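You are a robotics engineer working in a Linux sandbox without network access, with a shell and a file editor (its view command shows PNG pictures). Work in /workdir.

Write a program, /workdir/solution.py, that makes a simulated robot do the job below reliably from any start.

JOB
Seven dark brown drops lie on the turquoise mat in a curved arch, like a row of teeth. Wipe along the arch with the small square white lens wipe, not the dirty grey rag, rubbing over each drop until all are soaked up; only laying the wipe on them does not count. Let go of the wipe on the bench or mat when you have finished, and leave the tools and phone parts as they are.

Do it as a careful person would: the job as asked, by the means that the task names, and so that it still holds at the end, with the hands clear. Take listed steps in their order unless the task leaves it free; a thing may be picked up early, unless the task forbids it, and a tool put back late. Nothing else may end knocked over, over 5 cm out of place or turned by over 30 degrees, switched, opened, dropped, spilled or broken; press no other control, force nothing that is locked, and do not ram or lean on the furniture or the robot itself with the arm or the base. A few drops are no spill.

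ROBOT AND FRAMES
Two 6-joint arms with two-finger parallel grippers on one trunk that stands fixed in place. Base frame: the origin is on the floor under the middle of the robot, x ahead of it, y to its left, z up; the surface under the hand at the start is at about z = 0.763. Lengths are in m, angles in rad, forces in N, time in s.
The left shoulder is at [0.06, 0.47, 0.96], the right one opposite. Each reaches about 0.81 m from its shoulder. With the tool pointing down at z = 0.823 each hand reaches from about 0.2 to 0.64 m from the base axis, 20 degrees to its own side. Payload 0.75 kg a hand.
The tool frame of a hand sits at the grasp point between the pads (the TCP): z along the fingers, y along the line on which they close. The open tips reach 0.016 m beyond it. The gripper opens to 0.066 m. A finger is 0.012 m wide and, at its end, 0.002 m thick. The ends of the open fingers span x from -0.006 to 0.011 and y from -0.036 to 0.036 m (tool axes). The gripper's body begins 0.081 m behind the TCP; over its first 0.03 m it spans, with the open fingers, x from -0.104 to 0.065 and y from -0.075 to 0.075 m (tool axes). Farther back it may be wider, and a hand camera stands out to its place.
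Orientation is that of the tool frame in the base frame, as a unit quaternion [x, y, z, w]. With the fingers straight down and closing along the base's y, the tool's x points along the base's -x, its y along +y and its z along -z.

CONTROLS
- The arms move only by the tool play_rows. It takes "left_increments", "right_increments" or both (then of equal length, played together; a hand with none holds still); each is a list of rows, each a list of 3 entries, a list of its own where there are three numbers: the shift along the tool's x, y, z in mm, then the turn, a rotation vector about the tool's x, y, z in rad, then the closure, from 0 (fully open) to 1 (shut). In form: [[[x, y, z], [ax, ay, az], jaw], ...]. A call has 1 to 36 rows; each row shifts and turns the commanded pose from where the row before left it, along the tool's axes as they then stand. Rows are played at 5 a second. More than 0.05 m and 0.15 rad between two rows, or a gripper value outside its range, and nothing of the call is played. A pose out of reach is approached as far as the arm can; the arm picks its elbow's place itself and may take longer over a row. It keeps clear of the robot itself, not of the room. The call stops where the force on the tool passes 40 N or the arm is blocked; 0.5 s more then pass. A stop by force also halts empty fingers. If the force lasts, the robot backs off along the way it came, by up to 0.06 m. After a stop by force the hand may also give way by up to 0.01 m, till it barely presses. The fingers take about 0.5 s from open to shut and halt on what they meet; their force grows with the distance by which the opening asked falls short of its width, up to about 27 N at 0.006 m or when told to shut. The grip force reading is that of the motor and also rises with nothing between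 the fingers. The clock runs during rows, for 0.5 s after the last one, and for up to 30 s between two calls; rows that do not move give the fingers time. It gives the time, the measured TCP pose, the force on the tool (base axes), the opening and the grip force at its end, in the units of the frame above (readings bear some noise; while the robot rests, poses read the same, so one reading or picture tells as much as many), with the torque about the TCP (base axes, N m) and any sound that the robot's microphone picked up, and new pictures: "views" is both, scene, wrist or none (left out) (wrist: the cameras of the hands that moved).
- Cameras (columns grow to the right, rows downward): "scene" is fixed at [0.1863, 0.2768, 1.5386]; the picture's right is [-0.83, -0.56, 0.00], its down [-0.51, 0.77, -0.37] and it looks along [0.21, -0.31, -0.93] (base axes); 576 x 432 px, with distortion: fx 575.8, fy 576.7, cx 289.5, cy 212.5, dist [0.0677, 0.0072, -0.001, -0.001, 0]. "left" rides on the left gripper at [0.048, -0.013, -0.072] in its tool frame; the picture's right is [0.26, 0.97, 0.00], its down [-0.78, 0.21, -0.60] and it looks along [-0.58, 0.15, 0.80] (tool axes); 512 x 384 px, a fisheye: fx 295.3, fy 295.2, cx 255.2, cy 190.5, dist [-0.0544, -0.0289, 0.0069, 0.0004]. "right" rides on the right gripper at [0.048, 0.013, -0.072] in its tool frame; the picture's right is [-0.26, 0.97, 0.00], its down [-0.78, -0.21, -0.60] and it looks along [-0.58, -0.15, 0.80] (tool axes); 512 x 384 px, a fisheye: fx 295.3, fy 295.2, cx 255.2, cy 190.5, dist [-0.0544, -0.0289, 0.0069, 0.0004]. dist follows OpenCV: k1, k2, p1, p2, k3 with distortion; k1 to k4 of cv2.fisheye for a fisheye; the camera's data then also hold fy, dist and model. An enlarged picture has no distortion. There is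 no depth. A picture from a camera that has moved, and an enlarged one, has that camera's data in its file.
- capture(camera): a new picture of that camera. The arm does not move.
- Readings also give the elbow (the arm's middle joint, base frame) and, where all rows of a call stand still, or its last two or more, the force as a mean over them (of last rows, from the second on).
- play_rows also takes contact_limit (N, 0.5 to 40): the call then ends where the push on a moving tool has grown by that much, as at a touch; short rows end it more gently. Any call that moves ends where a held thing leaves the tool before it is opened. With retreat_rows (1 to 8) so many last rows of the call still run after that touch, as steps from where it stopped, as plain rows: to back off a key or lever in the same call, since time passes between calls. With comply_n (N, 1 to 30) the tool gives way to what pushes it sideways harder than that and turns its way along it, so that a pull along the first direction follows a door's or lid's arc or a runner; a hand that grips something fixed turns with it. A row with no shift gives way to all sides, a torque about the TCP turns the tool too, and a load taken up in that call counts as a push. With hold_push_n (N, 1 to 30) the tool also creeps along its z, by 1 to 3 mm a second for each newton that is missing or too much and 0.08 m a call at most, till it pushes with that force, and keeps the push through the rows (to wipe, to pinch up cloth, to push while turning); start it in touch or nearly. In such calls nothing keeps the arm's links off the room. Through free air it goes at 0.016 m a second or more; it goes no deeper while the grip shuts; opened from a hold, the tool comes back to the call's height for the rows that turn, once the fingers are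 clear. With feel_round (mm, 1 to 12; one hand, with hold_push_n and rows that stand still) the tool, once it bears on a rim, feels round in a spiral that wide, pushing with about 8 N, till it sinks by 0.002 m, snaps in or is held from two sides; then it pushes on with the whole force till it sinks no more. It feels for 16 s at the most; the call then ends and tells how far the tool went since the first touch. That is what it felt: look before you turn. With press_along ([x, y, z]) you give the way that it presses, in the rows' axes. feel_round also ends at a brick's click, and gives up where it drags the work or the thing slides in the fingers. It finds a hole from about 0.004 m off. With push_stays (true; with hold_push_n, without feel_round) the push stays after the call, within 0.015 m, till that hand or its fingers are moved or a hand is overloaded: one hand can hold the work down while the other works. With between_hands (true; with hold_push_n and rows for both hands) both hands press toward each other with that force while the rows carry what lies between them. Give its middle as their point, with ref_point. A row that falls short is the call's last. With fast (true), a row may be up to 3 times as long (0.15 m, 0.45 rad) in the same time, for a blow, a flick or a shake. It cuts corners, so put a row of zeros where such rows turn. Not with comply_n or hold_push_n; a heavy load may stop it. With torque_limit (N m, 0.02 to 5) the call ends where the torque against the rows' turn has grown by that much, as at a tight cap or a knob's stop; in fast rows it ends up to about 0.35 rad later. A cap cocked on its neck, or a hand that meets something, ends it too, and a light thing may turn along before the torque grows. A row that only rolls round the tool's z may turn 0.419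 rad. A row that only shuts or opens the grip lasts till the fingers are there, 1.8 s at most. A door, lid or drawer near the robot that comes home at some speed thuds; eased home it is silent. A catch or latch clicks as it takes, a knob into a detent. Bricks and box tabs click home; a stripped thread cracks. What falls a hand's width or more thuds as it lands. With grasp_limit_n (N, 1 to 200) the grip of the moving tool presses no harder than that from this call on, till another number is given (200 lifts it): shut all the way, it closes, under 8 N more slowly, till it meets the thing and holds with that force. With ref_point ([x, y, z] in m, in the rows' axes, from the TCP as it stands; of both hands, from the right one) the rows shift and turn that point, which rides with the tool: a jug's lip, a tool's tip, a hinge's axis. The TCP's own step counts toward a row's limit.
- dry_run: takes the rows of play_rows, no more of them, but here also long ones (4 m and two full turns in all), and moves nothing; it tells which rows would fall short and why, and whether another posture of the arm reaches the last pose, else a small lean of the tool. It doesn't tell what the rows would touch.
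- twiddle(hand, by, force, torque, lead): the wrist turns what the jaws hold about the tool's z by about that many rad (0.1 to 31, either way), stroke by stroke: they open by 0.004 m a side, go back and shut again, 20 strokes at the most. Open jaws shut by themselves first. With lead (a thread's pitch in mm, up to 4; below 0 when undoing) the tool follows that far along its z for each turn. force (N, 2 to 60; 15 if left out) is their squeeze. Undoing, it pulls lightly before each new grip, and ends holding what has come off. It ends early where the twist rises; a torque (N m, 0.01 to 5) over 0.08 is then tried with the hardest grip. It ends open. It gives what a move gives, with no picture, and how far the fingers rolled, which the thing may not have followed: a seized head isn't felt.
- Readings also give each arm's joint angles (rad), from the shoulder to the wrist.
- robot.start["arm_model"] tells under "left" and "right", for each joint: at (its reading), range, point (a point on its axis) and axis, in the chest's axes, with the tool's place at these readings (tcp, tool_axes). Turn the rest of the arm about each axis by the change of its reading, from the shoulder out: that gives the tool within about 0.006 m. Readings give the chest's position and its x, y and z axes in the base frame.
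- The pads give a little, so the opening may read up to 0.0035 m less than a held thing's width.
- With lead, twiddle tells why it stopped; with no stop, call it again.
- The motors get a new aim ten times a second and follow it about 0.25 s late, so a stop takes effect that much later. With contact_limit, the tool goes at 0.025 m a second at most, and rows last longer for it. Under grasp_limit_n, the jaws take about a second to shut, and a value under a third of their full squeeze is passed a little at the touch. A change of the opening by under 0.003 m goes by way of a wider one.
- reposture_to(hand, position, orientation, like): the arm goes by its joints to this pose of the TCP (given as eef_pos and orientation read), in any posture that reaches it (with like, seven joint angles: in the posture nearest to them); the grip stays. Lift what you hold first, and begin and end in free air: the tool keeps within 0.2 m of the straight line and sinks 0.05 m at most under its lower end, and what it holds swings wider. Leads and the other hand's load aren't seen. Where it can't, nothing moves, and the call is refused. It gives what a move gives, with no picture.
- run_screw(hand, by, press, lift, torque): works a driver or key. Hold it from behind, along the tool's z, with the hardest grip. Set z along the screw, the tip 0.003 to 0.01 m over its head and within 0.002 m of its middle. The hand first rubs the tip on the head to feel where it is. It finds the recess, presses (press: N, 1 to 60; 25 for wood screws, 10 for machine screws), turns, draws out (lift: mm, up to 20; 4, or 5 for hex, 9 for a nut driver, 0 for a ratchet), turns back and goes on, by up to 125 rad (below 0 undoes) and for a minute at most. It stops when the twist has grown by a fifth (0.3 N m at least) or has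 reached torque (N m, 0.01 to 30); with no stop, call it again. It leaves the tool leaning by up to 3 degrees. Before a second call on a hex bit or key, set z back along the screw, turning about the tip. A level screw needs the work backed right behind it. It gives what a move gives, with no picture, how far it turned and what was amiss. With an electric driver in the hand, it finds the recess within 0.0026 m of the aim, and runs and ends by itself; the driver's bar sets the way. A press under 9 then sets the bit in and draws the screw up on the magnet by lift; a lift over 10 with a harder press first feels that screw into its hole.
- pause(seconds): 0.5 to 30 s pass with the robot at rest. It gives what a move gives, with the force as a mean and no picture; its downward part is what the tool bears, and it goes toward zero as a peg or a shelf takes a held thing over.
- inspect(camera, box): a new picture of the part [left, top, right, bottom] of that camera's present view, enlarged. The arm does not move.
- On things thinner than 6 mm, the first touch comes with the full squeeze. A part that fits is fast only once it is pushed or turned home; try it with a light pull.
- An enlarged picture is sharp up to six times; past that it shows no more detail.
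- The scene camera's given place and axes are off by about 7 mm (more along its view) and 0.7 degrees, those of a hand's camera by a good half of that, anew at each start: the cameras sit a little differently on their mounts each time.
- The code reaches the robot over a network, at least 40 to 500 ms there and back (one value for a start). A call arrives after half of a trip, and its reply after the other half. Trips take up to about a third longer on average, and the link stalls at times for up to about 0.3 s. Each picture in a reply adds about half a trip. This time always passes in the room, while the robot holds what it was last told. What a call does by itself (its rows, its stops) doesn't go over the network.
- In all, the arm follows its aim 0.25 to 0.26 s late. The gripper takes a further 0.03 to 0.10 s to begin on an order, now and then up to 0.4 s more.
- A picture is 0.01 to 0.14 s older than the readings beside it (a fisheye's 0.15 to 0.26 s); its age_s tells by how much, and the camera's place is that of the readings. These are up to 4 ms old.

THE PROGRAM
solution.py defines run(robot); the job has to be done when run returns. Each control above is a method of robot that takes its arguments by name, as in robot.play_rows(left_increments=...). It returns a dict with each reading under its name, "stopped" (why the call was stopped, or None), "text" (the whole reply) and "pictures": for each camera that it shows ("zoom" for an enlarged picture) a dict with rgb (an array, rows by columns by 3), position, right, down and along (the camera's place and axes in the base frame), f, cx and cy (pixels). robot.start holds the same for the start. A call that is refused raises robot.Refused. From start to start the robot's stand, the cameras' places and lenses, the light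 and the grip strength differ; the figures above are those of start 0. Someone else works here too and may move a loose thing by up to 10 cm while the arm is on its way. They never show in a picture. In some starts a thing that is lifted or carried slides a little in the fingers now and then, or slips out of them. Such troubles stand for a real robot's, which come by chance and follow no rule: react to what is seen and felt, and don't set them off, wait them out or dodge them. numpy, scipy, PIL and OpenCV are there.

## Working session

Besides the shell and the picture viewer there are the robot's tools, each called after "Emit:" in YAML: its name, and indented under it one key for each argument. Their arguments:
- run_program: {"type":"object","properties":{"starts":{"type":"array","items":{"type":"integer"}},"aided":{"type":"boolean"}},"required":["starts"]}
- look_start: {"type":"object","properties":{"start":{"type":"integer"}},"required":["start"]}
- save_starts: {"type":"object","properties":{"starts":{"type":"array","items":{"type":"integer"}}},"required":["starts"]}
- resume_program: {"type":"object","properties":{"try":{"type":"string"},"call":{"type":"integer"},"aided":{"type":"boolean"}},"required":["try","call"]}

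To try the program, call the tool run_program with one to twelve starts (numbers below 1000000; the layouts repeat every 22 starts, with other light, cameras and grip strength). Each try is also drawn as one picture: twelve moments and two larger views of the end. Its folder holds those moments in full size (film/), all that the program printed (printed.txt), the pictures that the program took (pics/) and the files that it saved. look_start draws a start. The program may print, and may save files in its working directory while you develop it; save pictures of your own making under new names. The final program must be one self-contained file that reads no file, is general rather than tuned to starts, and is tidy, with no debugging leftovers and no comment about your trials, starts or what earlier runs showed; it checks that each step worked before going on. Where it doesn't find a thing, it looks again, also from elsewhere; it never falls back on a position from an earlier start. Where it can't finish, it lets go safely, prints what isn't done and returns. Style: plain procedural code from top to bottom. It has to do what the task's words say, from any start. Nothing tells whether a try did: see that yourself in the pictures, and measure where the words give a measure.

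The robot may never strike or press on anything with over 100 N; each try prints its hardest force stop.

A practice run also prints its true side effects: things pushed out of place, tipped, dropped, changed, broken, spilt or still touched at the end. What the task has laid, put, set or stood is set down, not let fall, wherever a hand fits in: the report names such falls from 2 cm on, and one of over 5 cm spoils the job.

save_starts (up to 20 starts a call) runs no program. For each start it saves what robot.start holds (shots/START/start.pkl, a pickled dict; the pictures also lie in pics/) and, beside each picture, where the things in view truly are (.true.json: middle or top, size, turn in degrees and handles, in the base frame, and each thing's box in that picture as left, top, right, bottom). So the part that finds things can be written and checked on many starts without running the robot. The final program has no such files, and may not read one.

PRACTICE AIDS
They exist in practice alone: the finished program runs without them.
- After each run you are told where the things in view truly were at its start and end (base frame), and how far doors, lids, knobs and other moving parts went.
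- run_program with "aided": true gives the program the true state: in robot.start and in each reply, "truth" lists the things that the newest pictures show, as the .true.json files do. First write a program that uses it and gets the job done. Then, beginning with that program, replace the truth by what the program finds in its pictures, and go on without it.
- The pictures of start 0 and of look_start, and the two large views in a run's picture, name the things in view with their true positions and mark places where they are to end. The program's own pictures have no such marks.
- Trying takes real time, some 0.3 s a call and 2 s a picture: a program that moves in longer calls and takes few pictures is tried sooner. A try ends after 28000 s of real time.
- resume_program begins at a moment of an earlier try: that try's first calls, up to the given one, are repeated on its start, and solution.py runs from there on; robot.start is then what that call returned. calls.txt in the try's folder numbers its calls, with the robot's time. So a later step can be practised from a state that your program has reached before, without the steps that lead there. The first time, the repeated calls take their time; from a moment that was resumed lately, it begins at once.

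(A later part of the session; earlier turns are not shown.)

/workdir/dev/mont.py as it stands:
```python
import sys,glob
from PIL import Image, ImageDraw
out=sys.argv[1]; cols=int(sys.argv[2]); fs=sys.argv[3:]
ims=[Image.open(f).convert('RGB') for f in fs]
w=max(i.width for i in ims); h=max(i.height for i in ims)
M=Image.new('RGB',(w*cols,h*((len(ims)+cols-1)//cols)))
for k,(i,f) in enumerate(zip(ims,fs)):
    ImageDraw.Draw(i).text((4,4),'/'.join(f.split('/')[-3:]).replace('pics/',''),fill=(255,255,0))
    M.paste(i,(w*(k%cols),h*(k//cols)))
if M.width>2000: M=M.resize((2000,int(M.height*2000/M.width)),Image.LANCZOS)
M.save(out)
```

Emit:
run_program:
  starts: [1,2,7]
  aided: true

```text
start 1: the program ran to its end; ended at 227 s after 88 calls; force stops 2, the hardest at 40 N; side effects: wipe is still touched; picture: runs/015_start1/film.png
truly, at the start (base frame, m): lens wipe middle [0.34, 0.24, 0.764], its own corners [[0.315, 0.292, 0.767], [0.293, 0.207, 0.763], [0.365, 0.189, 0.764], [0.386, 0.274, 0.766]], 100% lying open; steel spatula middle [0.308, -0.054, 0.765], turned 54.0 degrees; black tweezers arm middle [0.346, -0.049, 0.767], turned to 3.0 degrees (shut 3.0, open 0.0); black tweezers middle [0.353, -0.045, 0.764], turned 29.0 degrees; glue syringe plunger middle [0.367, -0.057, 0.766], slid to 0.0 (shut 0.0, open 0.019); glue syringe middle [0.399, -0.039, 0.766], turned -150.0 degrees; glue crumb middle [0.297, -0.119, 0.764], turned -90.0 degrees; steel spudger middle [0.392, -0.08, 0.766], turned 23.0 degrees; tape scrap middle [0.44, -0.014, 0.763], turned -90.0 degrees; flux syringe plunger middle [0.337, -0.14, 0.766], slid to 0.0 (shut 0.0, open 0.019); flux syringe middle [0.374, -0.129, 0.766], turned -164.0 degrees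; crumpled tape middle [0.469, 0.019, 0.773], turned -91.0 degrees; memory card middle [0.461, 0.066, 0.763], turned -90.0 degrees; plastic disc middle [0.441, 0.12, 0.763], turned -90.0 degrees; spray pump middle [0.585, 0.427, 0.924], slid to -0.0 (shut 0.0, open 0.006); thermal pad middle [0.479, 0.072, 0.768], turned -90.0 degrees
truly, at the end (base frame, m): lens wipe middle [0.319, 0.353, 0.894], its own corners [[0.324, 0.346, 0.876], [0.312, 0.348, 0.896], [0.328, 0.354, 0.895], [0.332, 0.349, 0.885]], 8% lying open; flux syringe plunger middle [0.337, -0.14, 0.766], slid to 0.0 (shut 0.0, open 0.019); glue crumb middle [0.297, -0.119, 0.764], turned -90.0 degrees; flux syringe middle [0.374, -0.129, 0.766], turned -164.0 degrees; steel tweezers arm middle [0.363, -0.158, 0.767], turned to 3.0 degrees (shut 3.0, open 0.0); steel tweezers middle [0.369, -0.156, 0.764], turned 16.0 degrees; data plug middle [0.291, -0.18, 0.768], turned 165.0 degrees; steel spatula middle [0.308, -0.054, 0.765], turned 54.0 degrees; black tweezers arm middle [0.346, -0.049, 0.767], turned to 3.0 degrees (shut 3.0, open 0.0); black tweezers middle [0.353, -0.045, 0.764], turned 29.0 degrees; glue syringe plunger middle [0.367, -0.057, 0.766], slid to 0.0 (shut 0.0, open 0.019); abrasive pad middle [0.308, -0.213, 0.767], turned -91.0 degrees; back film middle [0.369, -0.196, 0.766], turned -90.0 degrees; steel spudger middle [0.392, -0.08, 0.766], turned 23.0 degrees; glue syringe middle [0.399, -0.039, 0.766], turned -150.0 degrees; film tab middle [0.347, 0.336, 0.76], turned -90.0 degrees
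truly, parts that move: black tweezers arm turns from 3 (shut) to 0 (open) degrees: 3 at the start, 3 to 3 on the way, 3 at the end; glue syringe plunger slides from 0 (shut) to 19 (open) mm: 0 at the start, 0 to 0 on the way, 0 at the end; flux syringe plunger slides from 0 (shut) to 19 (open) mm: 0 at the start, 0 to 0 on the way, 0 at the end; spray pump slides from 0 (shut) to 6 (open) mm: -0 at the start, -0 to -0 on the way, -0 at the end; steel tweezers arm turns from 3 (shut) to 0 (open) degrees: 3 at the start, 3 to 3 on the way, 3 at the end

start 2: the program ran to its end; ended at 235 s after 93 calls; force stops 6, the hardest at 64 N; side effects: wipe is still touched; picture: runs/015_start2/film.png
truly, at the start (base frame, m): lens wipe middle [0.39, 0.24, 0.764], its own corners [[0.365, 0.292, 0.767], [0.343, 0.206, 0.763], [0.415, 0.189, 0.764], [0.436, 0.274, 0.766]], 100% lying open; steel spatula middle [0.358, -0.054, 0.765], turned 54.0 degrees; new screen middle [0.443, 0.38, 0.769], turned -178.0 degrees; spray pump middle [0.635, 0.427, 0.924], slid to -0.0 (shut 0.0, open 0.006); open phone frame middle [0.435, 0.378, 0.765], turned 179.0 degrees; black tweezers arm middle [0.396, -0.049, 0.767], turned to 3.0 degrees (shut 3.0, open 0.0); backlight panel middle [0.427, 0.375, 0.761], turned -177.0 degrees; film tab middle [0.397, 0.336, 0.76], turned -90.0 degrees; black tweezers middle [0.403, -0.045, 0.764], turned 29.0 degrees; glue crumb middle [0.347, -0.119, 0.764], turned -90.0 degrees; glue syringe plunger middle [0.417, -0.058, 0.766], slid to 0.0 (shut 0.0, open 0.019); charging port flex middle [0.484, 0.266, 0.766], turned -118.0 degrees; contact strip middle [0.344, 0.427, 0.76], turned -90.0 degrees; contact strip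 middle [0.338, 0.429, 0.76], turned -90.0 degrees; glue syringe middle [0.449, -0.039, 0.766], turned -150.0 degrees; tape wad middle [0.341, 0.442, 0.761], turned -90.0 degrees
truly, at the end (base frame, m): lens wipe middle [0.373, 0.355, 0.898], its own corners [[0.369, 0.35, 0.881], [0.367, 0.355, 0.891], [0.382, 0.349, 0.903], [0.379, 0.355, 0.893]], 5% lying open; flux syringe plunger middle [0.387, -0.14, 0.766], slid to 0.0 (shut 0.0, open 0.019); glue crumb middle [0.347, -0.119, 0.764], turned -90.0 degrees; flux syringe middle [0.424, -0.129, 0.766], turned -164.0 degrees; steel tweezers arm middle [0.413, -0.158, 0.767], turned to 3.0 degrees (shut 3.0, open 0.0); steel tweezers middle [0.419, -0.156, 0.764], turned 16.0 degrees; data plug middle [0.341, -0.181, 0.768], turned 165.0 degrees; steel spatula middle [0.358, -0.054, 0.765], turned 54.0 degrees; black tweezers arm middle [0.396, -0.049, 0.767], turned to 3.0 degrees (shut 3.0, open 0.0); black tweezers middle [0.403, -0.045, 0.764], turned 29.0 degrees; glue syringe plunger middle [0.417, -0.058, 0.766], slid to 0.0 (shut 0.0, open 0.019); abrasive pad middle [0.358, -0.213, 0.767], turned -91.0 degrees; back film middle [0.419, -0.196, 0.766], turned -90.0 degrees; steel spudger middle [0.442, -0.08, 0.766], turned 23.0 degrees; glue syringe middle [0.449, -0.039, 0.766], turned -150.0 degrees; film tab middle [0.397, 0.336, 0.76], turned -90.0 degrees
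truly, parts that move: spray pump slides from 0 (shut) to 6 (open) mm: -0 at the start, -0 to -0 on the way, -0 at the end; black tweezers arm turns from 3 (shut) to 0 (open) degrees: 3 at the start, 3 to 3 on the way, 3 at the end; glue syringe plunger slides from 0 (shut) to 19 (open) mm: 0 at the start, 0 to 0 on the way, 0 at the end; flux syringe plunger slides from 0 (shut) to 19 (open) mm: 0 at the start, 0 to 0 on the way, 0 at the end; steel tweezers arm turns from 3 (shut) to 0 (open) degrees: 3 at the start, 3 to 3 on the way, 3 at the end

start 7: the program ran to its end; ended at 265 s after 98 calls; force stops 0; side effects: none; picture: runs/015_start7/film.png
truly, at the start (base frame, m): lens wipe middle [0.34, 0.24, 0.764], its own corners [[0.315, 0.292, 0.767], [0.293, 0.206, 0.763], [0.365, 0.189, 0.764], [0.386, 0.274, 0.766]], 100% lying open; steel spatula middle [0.308, -0.054, 0.765], turned 54.0 degrees; black tweezers arm middle [0.346, -0.049, 0.767], turned to 3.0 degrees (shut 3.0, open 0.0); black tweezers middle [0.353, -0.045, 0.764], turned 29.0 degrees; glue syringe plunger middle [0.367, -0.058, 0.766], slid to 0.0 (shut 0.0, open 0.019); laminator lid middle [0.386, 0.602, 0.861], turned to -0.0 degrees (shut 0.0, open 100.0); glue syringe middle [0.399, -0.039, 0.766], turned -150.0 degrees; glue crumb middle [0.297, -0.119, 0.764], turned -90.0 degrees; new screen middle [0.393, 0.38, 0.769], turned -178.0 degrees; steel spudger middle [0.392, -0.08, 0.766], turned 23.0 degrees; open phone frame middle [0.385, 0.378, 0.765], turned 179.0 degrees; backlight panel middle [0.377, 0.375, 0.761], turned -177.0 degrees; spray pump middle [0.585, 0.427, 0.924], slid to -0.0 (shut 0.0, open 0.006); flux syringe plunger middle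 [0.337, -0.14, 0.766], slid to 0.0 (shut 0.0, open 0.019); tape wad middle [0.291, 0.442, 0.761], turned -90.0 degrees; flux syringe middle [0.374, -0.129, 0.766], turned -164.0 degrees
truly, at the end (base frame, m): lens wipe middle [0.337, 0.241, 0.766], its own corners [[0.314, 0.29, 0.781], [0.292, 0.208, 0.763], [0.364, 0.193, 0.765], [0.382, 0.271, 0.765]], 100% lying open; flux syringe plunger middle [0.337, -0.14, 0.766], slid to 0.0 (shut 0.0, open 0.019); glue crumb middle [0.297, -0.119, 0.764], turned -90.0 degrees; flux syringe middle [0.374, -0.129, 0.766], turned -164.0 degrees; steel tweezers arm middle [0.363, -0.158, 0.767], turned to 3.0 degrees (shut 3.0, open 0.0); steel tweezers middle [0.369, -0.156, 0.764], turned 16.0 degrees; data plug middle [0.291, -0.181, 0.768], turned 165.0 degrees; steel spatula middle [0.308, -0.054, 0.765], turned 54.0 degrees; black tweezers arm middle [0.346, -0.049, 0.767], turned to 3.0 degrees (shut 3.0, open 0.0); black tweezers middle [0.353, -0.045, 0.764], turned 29.0 degrees; glue syringe plunger middle [0.367, -0.058, 0.766], slid to 0.0 (shut 0.0, open 0.019); abrasive pad middle [0.308, -0.213, 0.767], turned -91.0 degrees; back film middle [0.369, -0.196, 0.766], turned -90.0 degrees; steel spudger middle [0.392, -0.08, 0.766], turned 23.0 degrees; glue syringe middle [0.399, -0.039, 0.766], turned -150.0 degrees; precision screwdriver middle [0.444, -0.099, 0.768], turned 178.0 degrees
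truly, parts that move: black tweezers arm turns from 3 (shut) to 0 (open) degrees: 3 at the start, 3 to 3 on the way, 3 at the end; glue syringe plunger slides from 0 (shut) to 19 (open) mm: 0 at the start, 0 to 0 on the way, 0 at the end; laminator lid turns from 0 (shut) to 100 (open) degrees: -0 at the start, -0 to -0 on the way, -0 at the end; spray pump slides from 0 (shut) to 6 (open) mm: -0 at the start, -0 to -0 on the way, -0 at the end; flux syringe plunger slides from 0 (shut) to 19 (open) mm: 0 at the start, 0 to 0 on the way, 0 at the end; steel tweezers arm turns from 3 (shut) to 0 (open) degrees: 3 at the start, 3 to 3 on the way, 3 at the end
```

```bash
cd /workdir; python3 dev/mont.py /tmp/m.png 6 runs/015_start{1,2}/pics/*zoom.png; python3 dev/left.py runs/015_start*; grep -h -E "PINCH|close" runs/015_start7/log.txt | cut -c1-130; grep -h -B1 STOP runs/015_start{1,2}/log.txt | cut -c1-130 | head -12
```

```text
runs/015_start1/pics/030_zoom.png area 429 vol 685 4
runs/015_start1/pics/054_zoom.png area 451 vol 699 6
runs/015_start1/pics/076_zoom.png area 468 vol 692 5
runs/015_start1/pics/097_zoom.png area 447 vol 642 5
runs/015_start1/pics/115_zoom.png area 402 vol 562 6
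runs/015_start2/pics/029_zoom.png area 411 vol 662 5
runs/015_start2/pics/053_zoom.png area 535 vol 795 6
runs/015_start2/pics/077_zoom.png area 507 vol 807 5
runs/015_start2/pics/100_zoom.png area 570 vol 874 5
runs/015_start2/pics/121_zoom.png area 528 vol 780 5
runs/015_start7/pics/034_zoom.png area 1699 vol 3547 4
runs/015_start7/pics/059_zoom.png area 1798 vol 3620 4
runs/015_start7/pics/082_zoom.png area 1846 vol 3664 4
runs/015_start7/pics/105_zoom.png area 1898 vol 3708 4
runs/015_start7/pics/127_zoom.png area 1916 vol 3699 4
close t 20.0 p [0.3508 0.2386 0.7798] aim-p [-4.1  0.4  9.6] F [-1.3, 1.6, 10.1] open 0.0017 g 2.4 stop None
PINCHED 0
stroke err [ 7.  -3.5] t 200.0 p [0.398  0.0404 0.7812] aim-p [-7.  -8.5  3.9] F [-13.5, 22.2, 8.7] open 0.0013 g 28.9 stop None
STOP stopped in row 4 (left hand): the force on the tool passed its limit at 40 N (the readings are from after the stop); the comm
--
stroke err [  20.9 -145.1] t 201.3 p [0.3949 0.041  0.787 ] aim-p [0. 0. 0.] F [-14.2, 16.8, 2.9] open 0.0013 g 29.5 stop stopped 
STOP stopped in row 4 (left hand): the force on the tool passed its limit at 40 N (the readings are from after the stop); the comm
--
stroke err [ 1.4 -8.4] t 55.5 p [0.4504 0.0355 0.7818] aim-p [-1.4 -3.6 -9.5] F [-22.0, 25.2, 2.3] open 0.0014 g 32.6 stop None
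STOP stopped in row 4 (left hand): the force on the tool passed its limit at 40 N (the readings are from after the stop); the comm
--
stroke err [  1.4 -12.3] t 106.2 p [0.4424 0.0316 0.7815] aim-p [ -1.4   0.3 -17.2] F [-20.1, 25.6, 3.0] open 0.0014 g 32.8 stop N
STOP stopped in row 5 (left hand): the force on the tool passed its limit at 64 N (the readings are from after the stop); the comm
--
```

View /tmp/m.png

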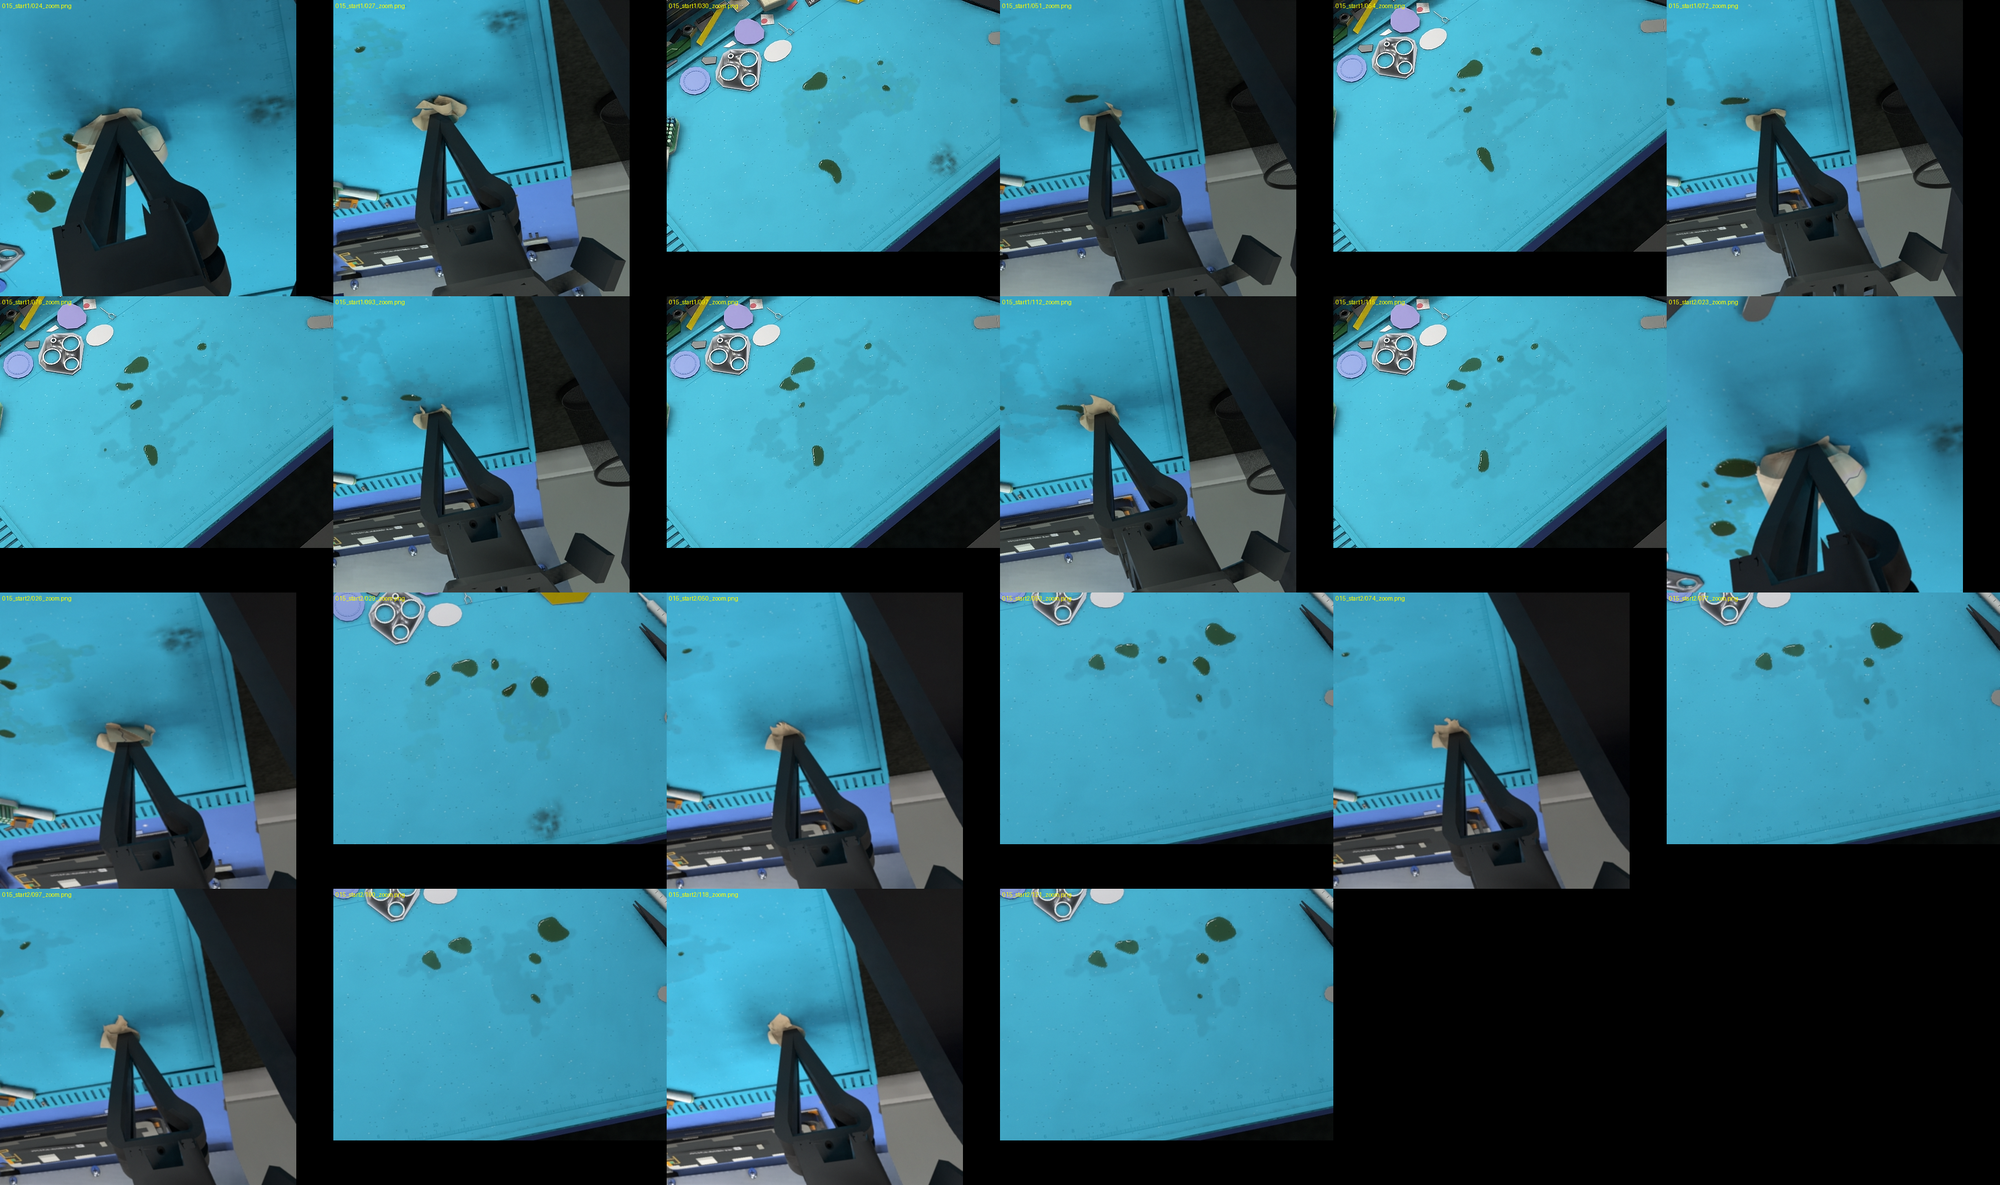

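```bash
cd /workdir; head -12 runs/015_start7/log.txt | cut -c1-150; python3 - <<'E'
import numpy as np,cv2
from PIL import Image
out=[]
for f in ['015_start1/pics/030','015_start1/pics/054','015_start2/pics/029','009_start1/pics/036','009_start1/pics/053','009_start2/pics/043']:
    a=np.array(Image.open(f'runs/{f}_zoom.png').convert('RGB')).astype(np.float32)
    g=cv2.GaussianBlur(a,(0,0),1.2)
    R,G,B=g.transpose(2,0,1); m=(G>1.5*R)&(B>G)&(G>100)
    yy,xx=np.mgrid[:a.shape[0],:a.shape[1]]; X=np.stack([np.ones_like(xx),xx/500,yy/500,(xx/500)**2,(yy/500)**2,xx*yy/250000],-1)
    bg=np.zeros_like(a)
    for k in range(3):
        w=m.copy()
        for it in range(4):
            co=np.linalg.lstsq(X[w],g[...,k][w],rcond=None)[0]; r=g[...,k]-X@co; w=m&(np.abs(r)<2.5)
        bg[...,k]=X@co
    out.append(cv2.resize(np.clip(160+(g/bg-1)*1100,0,255).astype(np.uint8)[20:340,80:480],None,fx=1.6,fy=1.6))
Image.fromarray(np.vstack([np.hstack(out[:3]),np.hstack(out[3:])])).save('/tmp/m.png')
E
```

```text
variant 2
R t 4.3 p [ 0.3211 -0.119   0.8705] aim-p [  0.3  -3.3 -10.5] F [1.8, 3.6, 6.7] open 0.0659 g 0.1 stop None
touch t 14.1 p [0.3509 0.2392 0.7812] aim-p [-4.2 -0.2  8.2] F [1.2, 0.5, 12.0] open 0.0501 g 0.5 stop None
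close t 20.0 p [0.3508 0.2386 0.7798] aim-p [-4.1  0.4  9.6] F [-1.3, 1.6, 10.1] open 0.0017 g 2.4 stop None
lift t 21.6 p [0.3429 0.2449 0.802 ] aim-p [ 3.8 -5.9  7. ] F [-2.4, 1.9, -9.5] open 0.001 g 0.0 stop None
PINCHED 0
touch t 33.3 p [0.3262 0.1657 0.7796] aim-p [-3.8 -2.   3.7] F [-0.7, 0.2, 4.8] open 0.001 g 0.0 stop None
stroke err [8.3 5.8] t 40.3 p [0.3406 0.0668 0.7787] aim-p [-19.9  -8.5   4.6] F [17.9, -11.1, 4.4] open 0.0004 g 0.0 stop None
    wipe [0.337, 0.241, 0.766] [[0.314, 0.29, 0.781], [0.292, 0.208, 0.763], [0.364, 0.193, 0.765], [0.382, 0.271, 0.765]] 1.0
stroke err [1.7 5.4] t 48.1 p [0.3278 0.171  0.7788] aim-p [-13.3  -2.4   4.5] F [14.2, -10.4, 0.9] open 0.0 g 17.4 stop None
    wipe [0.337, 0.241, 0.766] [[0.314, 0.29, 0.781], [0.292, 0.208, 0.763], [0.364, 0.193, 0.765], [0.382, 0.271, 0.765]] 1.0
lift t 50.8 p [0.3131 0.1767 0.8235] aim-p [ 1.4 -8.1  5.5] F [-0.7, 2.0, -8.9] open 0.0 g 17.3 stop None
```

View /tmp/m.png

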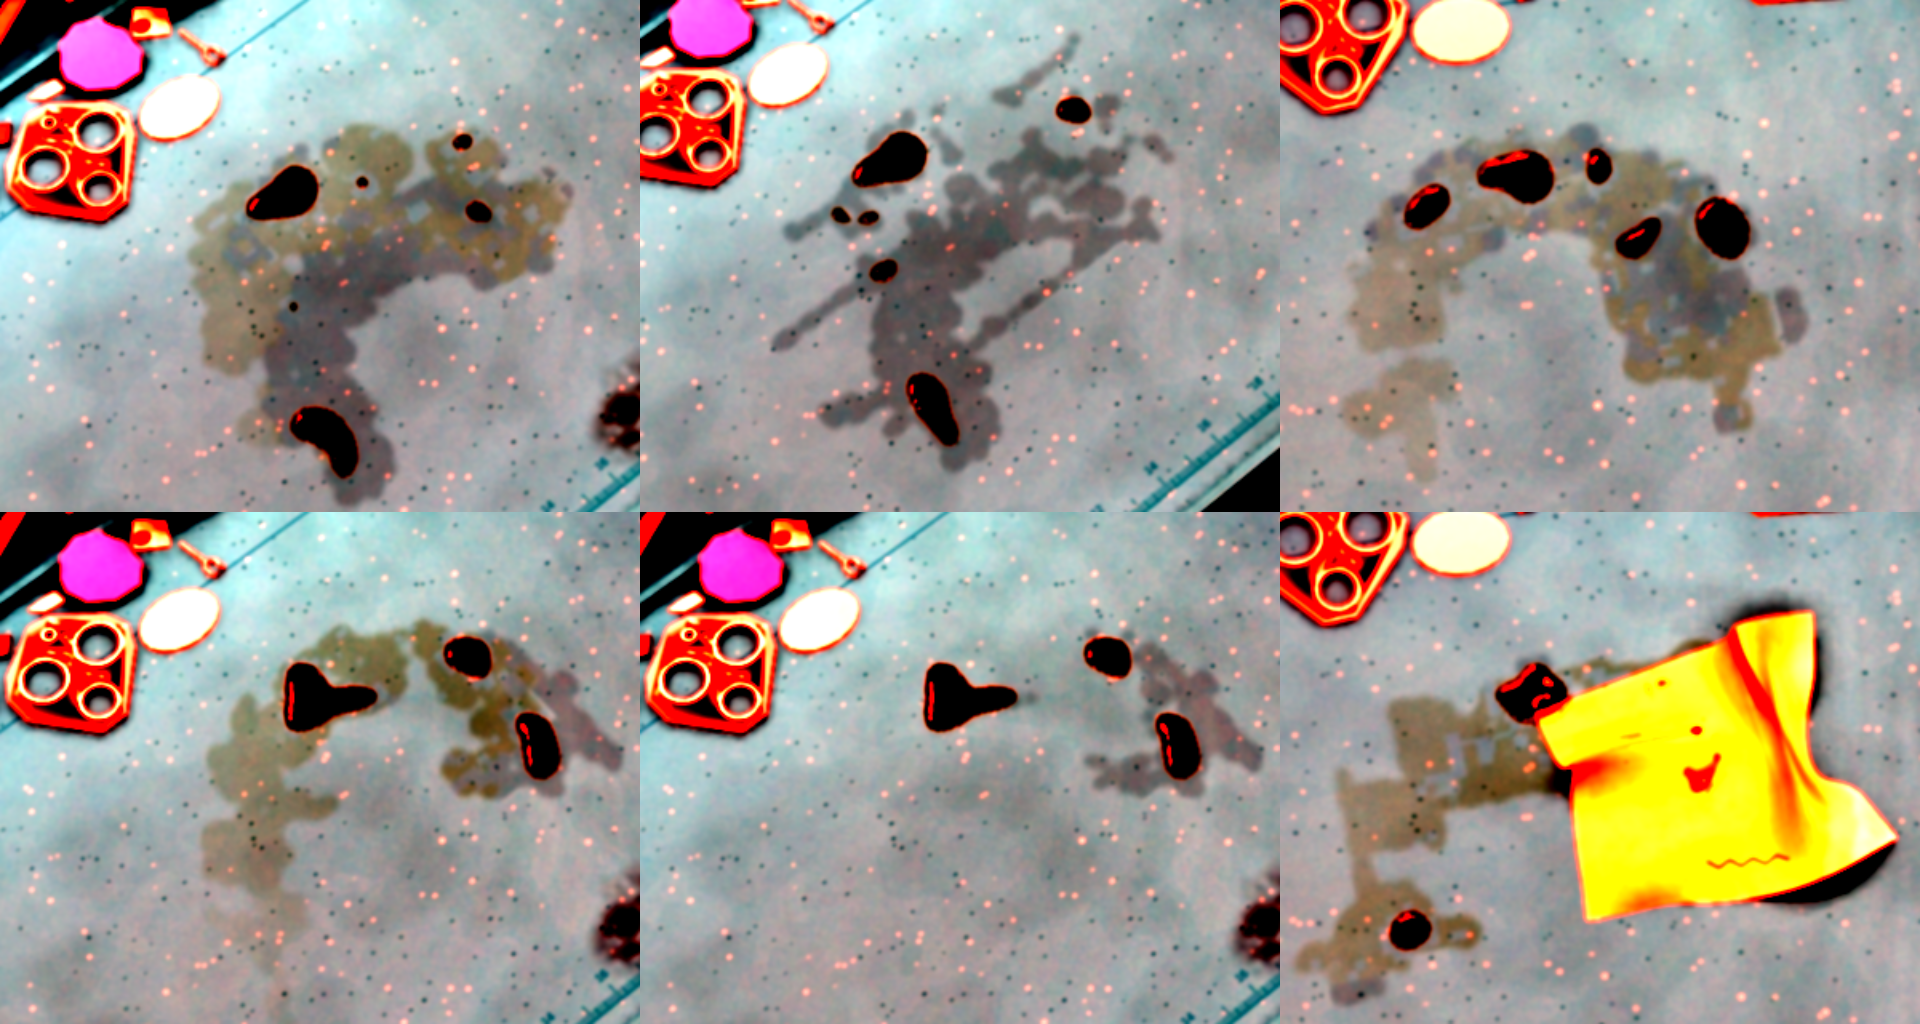

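```bash
cd /workdir; ls; ls dev runs; cat dev/core.py; cat dev/exp.py; cat dev/mk.py
```

```text
dev
pics
runs
shots
solution.py
start0
dev:
base.py
cam.py
core.py
e1.py
e2.py
e3.py
e4.py
e5.py
e6.py
e7.py
e8.py
e9.py
exp.py
left.py
mk.py
mont.py
pnp.py
tint.py
vis.py

runs:
003_start0
004_start0
005_start0
005_start1
005_start2
006_start1
006_start10
006_start11
006_start2
006_start5
006_start7
007_start2
008_start2
009_start0
009_start1
009_start2
009_start7
010_start2
011_start2
012_start0
012_start1
012_start2
013_start2
014_start2
015_start1
015_start2
015_start7
import numpy as np, cv2, pickle
from scipy.spatial.transform import Rotation as Rot
np.set_printoptions(precision=4,suppress=True,linewidth=200)
MAT_Z=0.763; TIP=0.016
X1,Y1,RES=0.66,0.48,0.001
GX,GY=np.meshgrid(X1-RES*np.arange(480),Y1-RES*np.arange(760),indexing='ij')
def project(pic,P):
    d=np.asarray(P,float)-pic['position']
    x=d@pic['right']; y=d@pic['down']; z=d@pic['along']
    k=pic.get('dist'); fy=pic.get('fy',pic['f'])
    r=np.hypot(x,y); th=np.arctan2(r,z)
    if pic.get('model')=='fisheye':
        s=th*(1+k[0]*th**2+k[1]*th**4+k[2]*th**6+k[3]*th**8)/np.maximum(r,1e-9); u=x*s; v=y*s
    else:
        u=x/z; v=y/z
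        if k is not None:
            r2=u*u+v*v; g=1+k[0]*r2+k[1]*r2**2+k[4]*r2**3
            u,v=u*g+2*k[2]*u*v+k[3]*(r2+2*u*u), v*g+k[2]*(r2+2*v*v)+2*k[3]*u*v
    return np.where((th<1.1)[...,None],np.stack([pic['cx']+pic['f']*u,pic['cy']+fy*v],-1),-1e4)
def top_view(pic):
    uv=project(pic,np.stack([GX,GY,np.full_like(GX,MAT_Z)],-1)).astype(np.float32)
    return cv2.remap(pic['rgb'].astype(np.float32),uv[...,0],uv[...,1],cv2.INTER_LINEAR)
def to_base(cr):
    cr=np.asarray(cr,float); return np.stack([X1-RES*cr[...,1],Y1-RES*cr[...,0]],-1)
def mat_mask(im):
    R,G,B=im.transpose(2,0,1); return (G>1.5*R)&(B>1.5*R)&(G>0.74*B)&(B>0.95*G)&(G>45)
def find_drops(im):
    mat=mat_mask(im)
    if mat.sum()<500: return np.zeros((0,2))
    m=np.median(im[mat],0); R,G,B=im.transpose(2,0,1)
    dark=((B<0.5*m[2])&(G<0.65*m[1])).astype(np.uint8)
    out=[]
    for c in cv2.findContours(cv2.morphologyEx(dark,cv2.MORPH_CLOSE,np.ones((3,3))),cv2.RETR_LIST,cv2.CHAIN_APPROX_NONE)[0]:
        hull=cv2.convexHull(c); a=cv2.contourArea(hull)
        if not 45<a<330 or cv2.contourArea(c)<0.6*a: continue
        (cx,cy),wh,_=cv2.minAreaRect(hull)
        if max(wh)>2.2*min(wh): continue
        blob=cv2.fillConvexPoly(np.zeros_like(dark),hull,1)
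        ring=(cv2.dilate(blob,np.ones((11,11)))-cv2.dilate(blob,np.ones((5,5))))>0
        col=np.median(im[(blob&dark)>0],0)
        if mat[ring].mean()>0.85 and col[1]>1.15*col[2]:
            M=cv2.moments(hull); out.append(to_base([M['m10']/M['m00'],M['m01']/M['m00']]))
    return np.array(out).reshape(-1,2)
def find_wipe(im):
    mat=mat_mask(im); m=np.median(im[mat],0); R,G,B=im.transpose(2,0,1)
    w=((R>0.78*B)&(B>0.8*R)&(G>0.9*m[1])).astype(np.uint8)
    w=cv2.morphologyEx(w,cv2.MORPH_OPEN,np.ones((9,9)))
    best=None
    for c in cv2.findContours(w,cv2.RETR_EXTERNAL,cv2.CHAIN_APPROX_NONE)[0]:
        a=cv2.contourArea(c); rect=cv2.minAreaRect(c)
        if 3500<a<9000 and a>0.8*rect[1][0]*rect[1][1] and max(rect[1])<1.4*min(rect[1]):
            if best is None or a/(rect[1][0]*rect[1][1])>best[0]: best=(a/(rect[1][0]*rect[1][1]),to_base(cv2.boxPoints(rect)))
    return None if best is None else best[1]
def down(yaw): return Rot.from_euler('z',yaw).as_matrix()@np.diag([-1.,1,-1])
def new_arm(robot,h):
    r=robot.start
    return dict(robot=robot,hand=h,now=r,aim=np.array(r[h+'_eef_pos']),axes=Rot.from_quat(r[h+'_orientation']).as_matrix(),jaw=0.0)
def tcp(arm): return np.array(arm['now'][arm['hand']+'_eef_pos'])
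PICS={}
def log(*a):
    with open('log.txt','a') as f: print(*a,file=f)
def show(tag,arm):
    r=arm['now']; h=arm['hand']
    log(tag,'t',r['time'],'p',tcp(arm),'aim-p',((arm['aim']-tcp(arm))*1000).round(1),'F',r[h+'_force'],'open',r[h+'_opening'],'g',r[h+'_grasp_force'],'stop',r['stopped'])
def play(arm,shifts,axes=None,jaw=None,views='none',**kw):
    if jaw is not None: arm['jaw']=jaw
    shifts=np.asarray(shifts,float)
    rv=np.zeros(3) if axes is None else Rot.from_matrix(arm['axes'].T@axes).as_rotvec()/len(shifts)
    rows=[]
    for s in shifts:
        rows.append([(1000*s@arm['axes']).tolist(),rv.tolist(),arm['jaw']])
        arm['aim']=arm['aim']+s; arm['axes']=arm['axes']@Rot.from_rotvec(rv).as_matrix()
    arm['now']=arm['robot'].play_rows(**{arm['hand']+'_increments':rows},views=views,**kw)
    if arm['now']['stopped']:
        log('STOP',arm['now']['stopped'],arm['now']['text'][:300]); arm['aim']=tcp(arm); arm['axes']=Rot.from_quat(arm['now'][arm['hand']+'_orientation']).as_matrix()
    return arm['now']
def line(d,step):
    n=max(1,int(np.ceil(np.linalg.norm(d)/step))); return [np.asarray(d)/n]*n
def go(arm,goal,axes=None,jaw=None,step=0.03,tol=None,views='none'):
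    d=np.asarray(goal)-arm['aim']
    n=len(line(d,step))
    if axes is not None: n=max(n,int(np.ceil(Rot.from_matrix(arm['axes'].T@axes).magnitude()/0.13)))
    play(arm,[d/n]*n,axes,jaw,views=views)
    for _ in range(3):
        e=np.asarray(goal)-tcp(arm)
        if tol is None or np.linalg.norm(e)<tol: break
        play(arm,line(e,step))
def look(arm):
    arm['now']=arm['robot'].pause(seconds=0.5)
    return arm['robot'].capture(camera=arm['hand'])['pictures'][arm['hand']]
def zoom(robot,cam,P,half):
    if cam not in PICS: PICS[cam]=robot.start['pictures'].get(cam) or robot.capture(camera=cam)['pictures'][cam]
    pic=PICS[cam]
    uv=project(pic,[[P[0]+a,P[1]+b,MAT_Z] for a in(-half,half) for b in(-half,half)])
    h,w=pic['rgb'].shape[:2]
    lo=np.clip(uv.min(0),0,[w-1,h-1]); hi=np.clip(uv.max(0),0,[w-1,h-1])
    return robot.inspect(camera=cam,box=[int(lo[0]),int(lo[1]),int(hi[0]),int(hi[1])])['pictures']['zoom']
def touch(arm,push,first=6):
    n=first
    for _ in range(5):
        z=tcp(arm)[2]
        play(arm,[[0,0,0]]*n,hold_push_n=push); n=4
        if z-tcp(arm)[2]<0.001 and tcp(arm)[2]<MAT_Z+TIP+0.008: break
    show('touch',arm)
def lift(arm,h):
    arm['aim'][2]=tcp(arm)[2]-0.01
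    go(arm,[*arm['aim'][:2],MAT_Z+TIP+h],step=0.01); show('lift',arm)
def slide(arm,q,push,step=0.004,lead=0.006,dwell=0):
    d=q-tcp(arm)[:2]; T=d/np.linalg.norm(d)
    s=d+lead*(T-arm.get('T',np.zeros(2))); arm['T']=T
    kw=dict(hold_push_n=push) if push else {}
    play(arm,line([*s,0],step)+[np.zeros(3)]*dwell,**kw); show('slide err %s'%((tcp(arm)[:2]-q)*1000).round(1),arm)
def wipe_truth(r):
    return [x for x in r['truth'] if x['name']=='lens wipe']
def side(S,P,w=62):
    u,v=project(S['pic'],np.array([P[0],P[1],0.77]))
    r=S['robot'].inspect(camera='right',box=[int(max(0,u-w)),int(max(0,v-w*.75)),int(min(511,u+w)),int(min(383,v+w*.75))])
    for x in wipe_truth(r): log('    wipe',x['centre'],x['own_corners'],x['lies_open'])
def setup(robot):
    L=new_arm(robot,'left'); Rr=new_arm(robot,'right')
    tw=wipe_truth(robot.start)[0]; c=np.array(tw['centre'][:2])
    D=np.array([(0.3943,0.1111),(0.4203,0.1046),(0.4376,0.0877),(0.445,0.0626),(0.4376,0.0391),(0.420,0.0197),(0.3949,0.0139)])+c-[0.39,0.19]
    mid=D.mean(0)
    go(Rr,[mid[0]-0.05,mid[1]-0.235,0.95],down(np.radians(80))); go(Rr,[mid[0]-0.05,mid[1]-0.235,0.86]); show('R',Rr)
    Rr['pic']=look(Rr)
    return L,Rr,c,D,mid
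def away(L,c,mid,robot):
    go(L,[c[0]-0.02,c[1]+0.12,0.92]); show('away',L); zoom(robot,'scene',mid,0.08)
def which(robot,table):
    p=np.array(robot.start['left_eef_pos'])
    return min(table,key=lambda k:np.linalg.norm(p-table[k]))
import sys,pickle
starts=[int(a) for a in sys.argv[2:]]
T={i:pickle.load(open(f'/workdir/shots/{s}/start.pkl','rb'))['left_eef_pos'] for i,s in enumerate(starts)}
open('/workdir/solution.py','w').write(open('/workdir/dev/core.py').read()+open('/workdir/dev/exp.py').read()+f'TABLE={T}\n'+open(sys.argv[1]).read())
```

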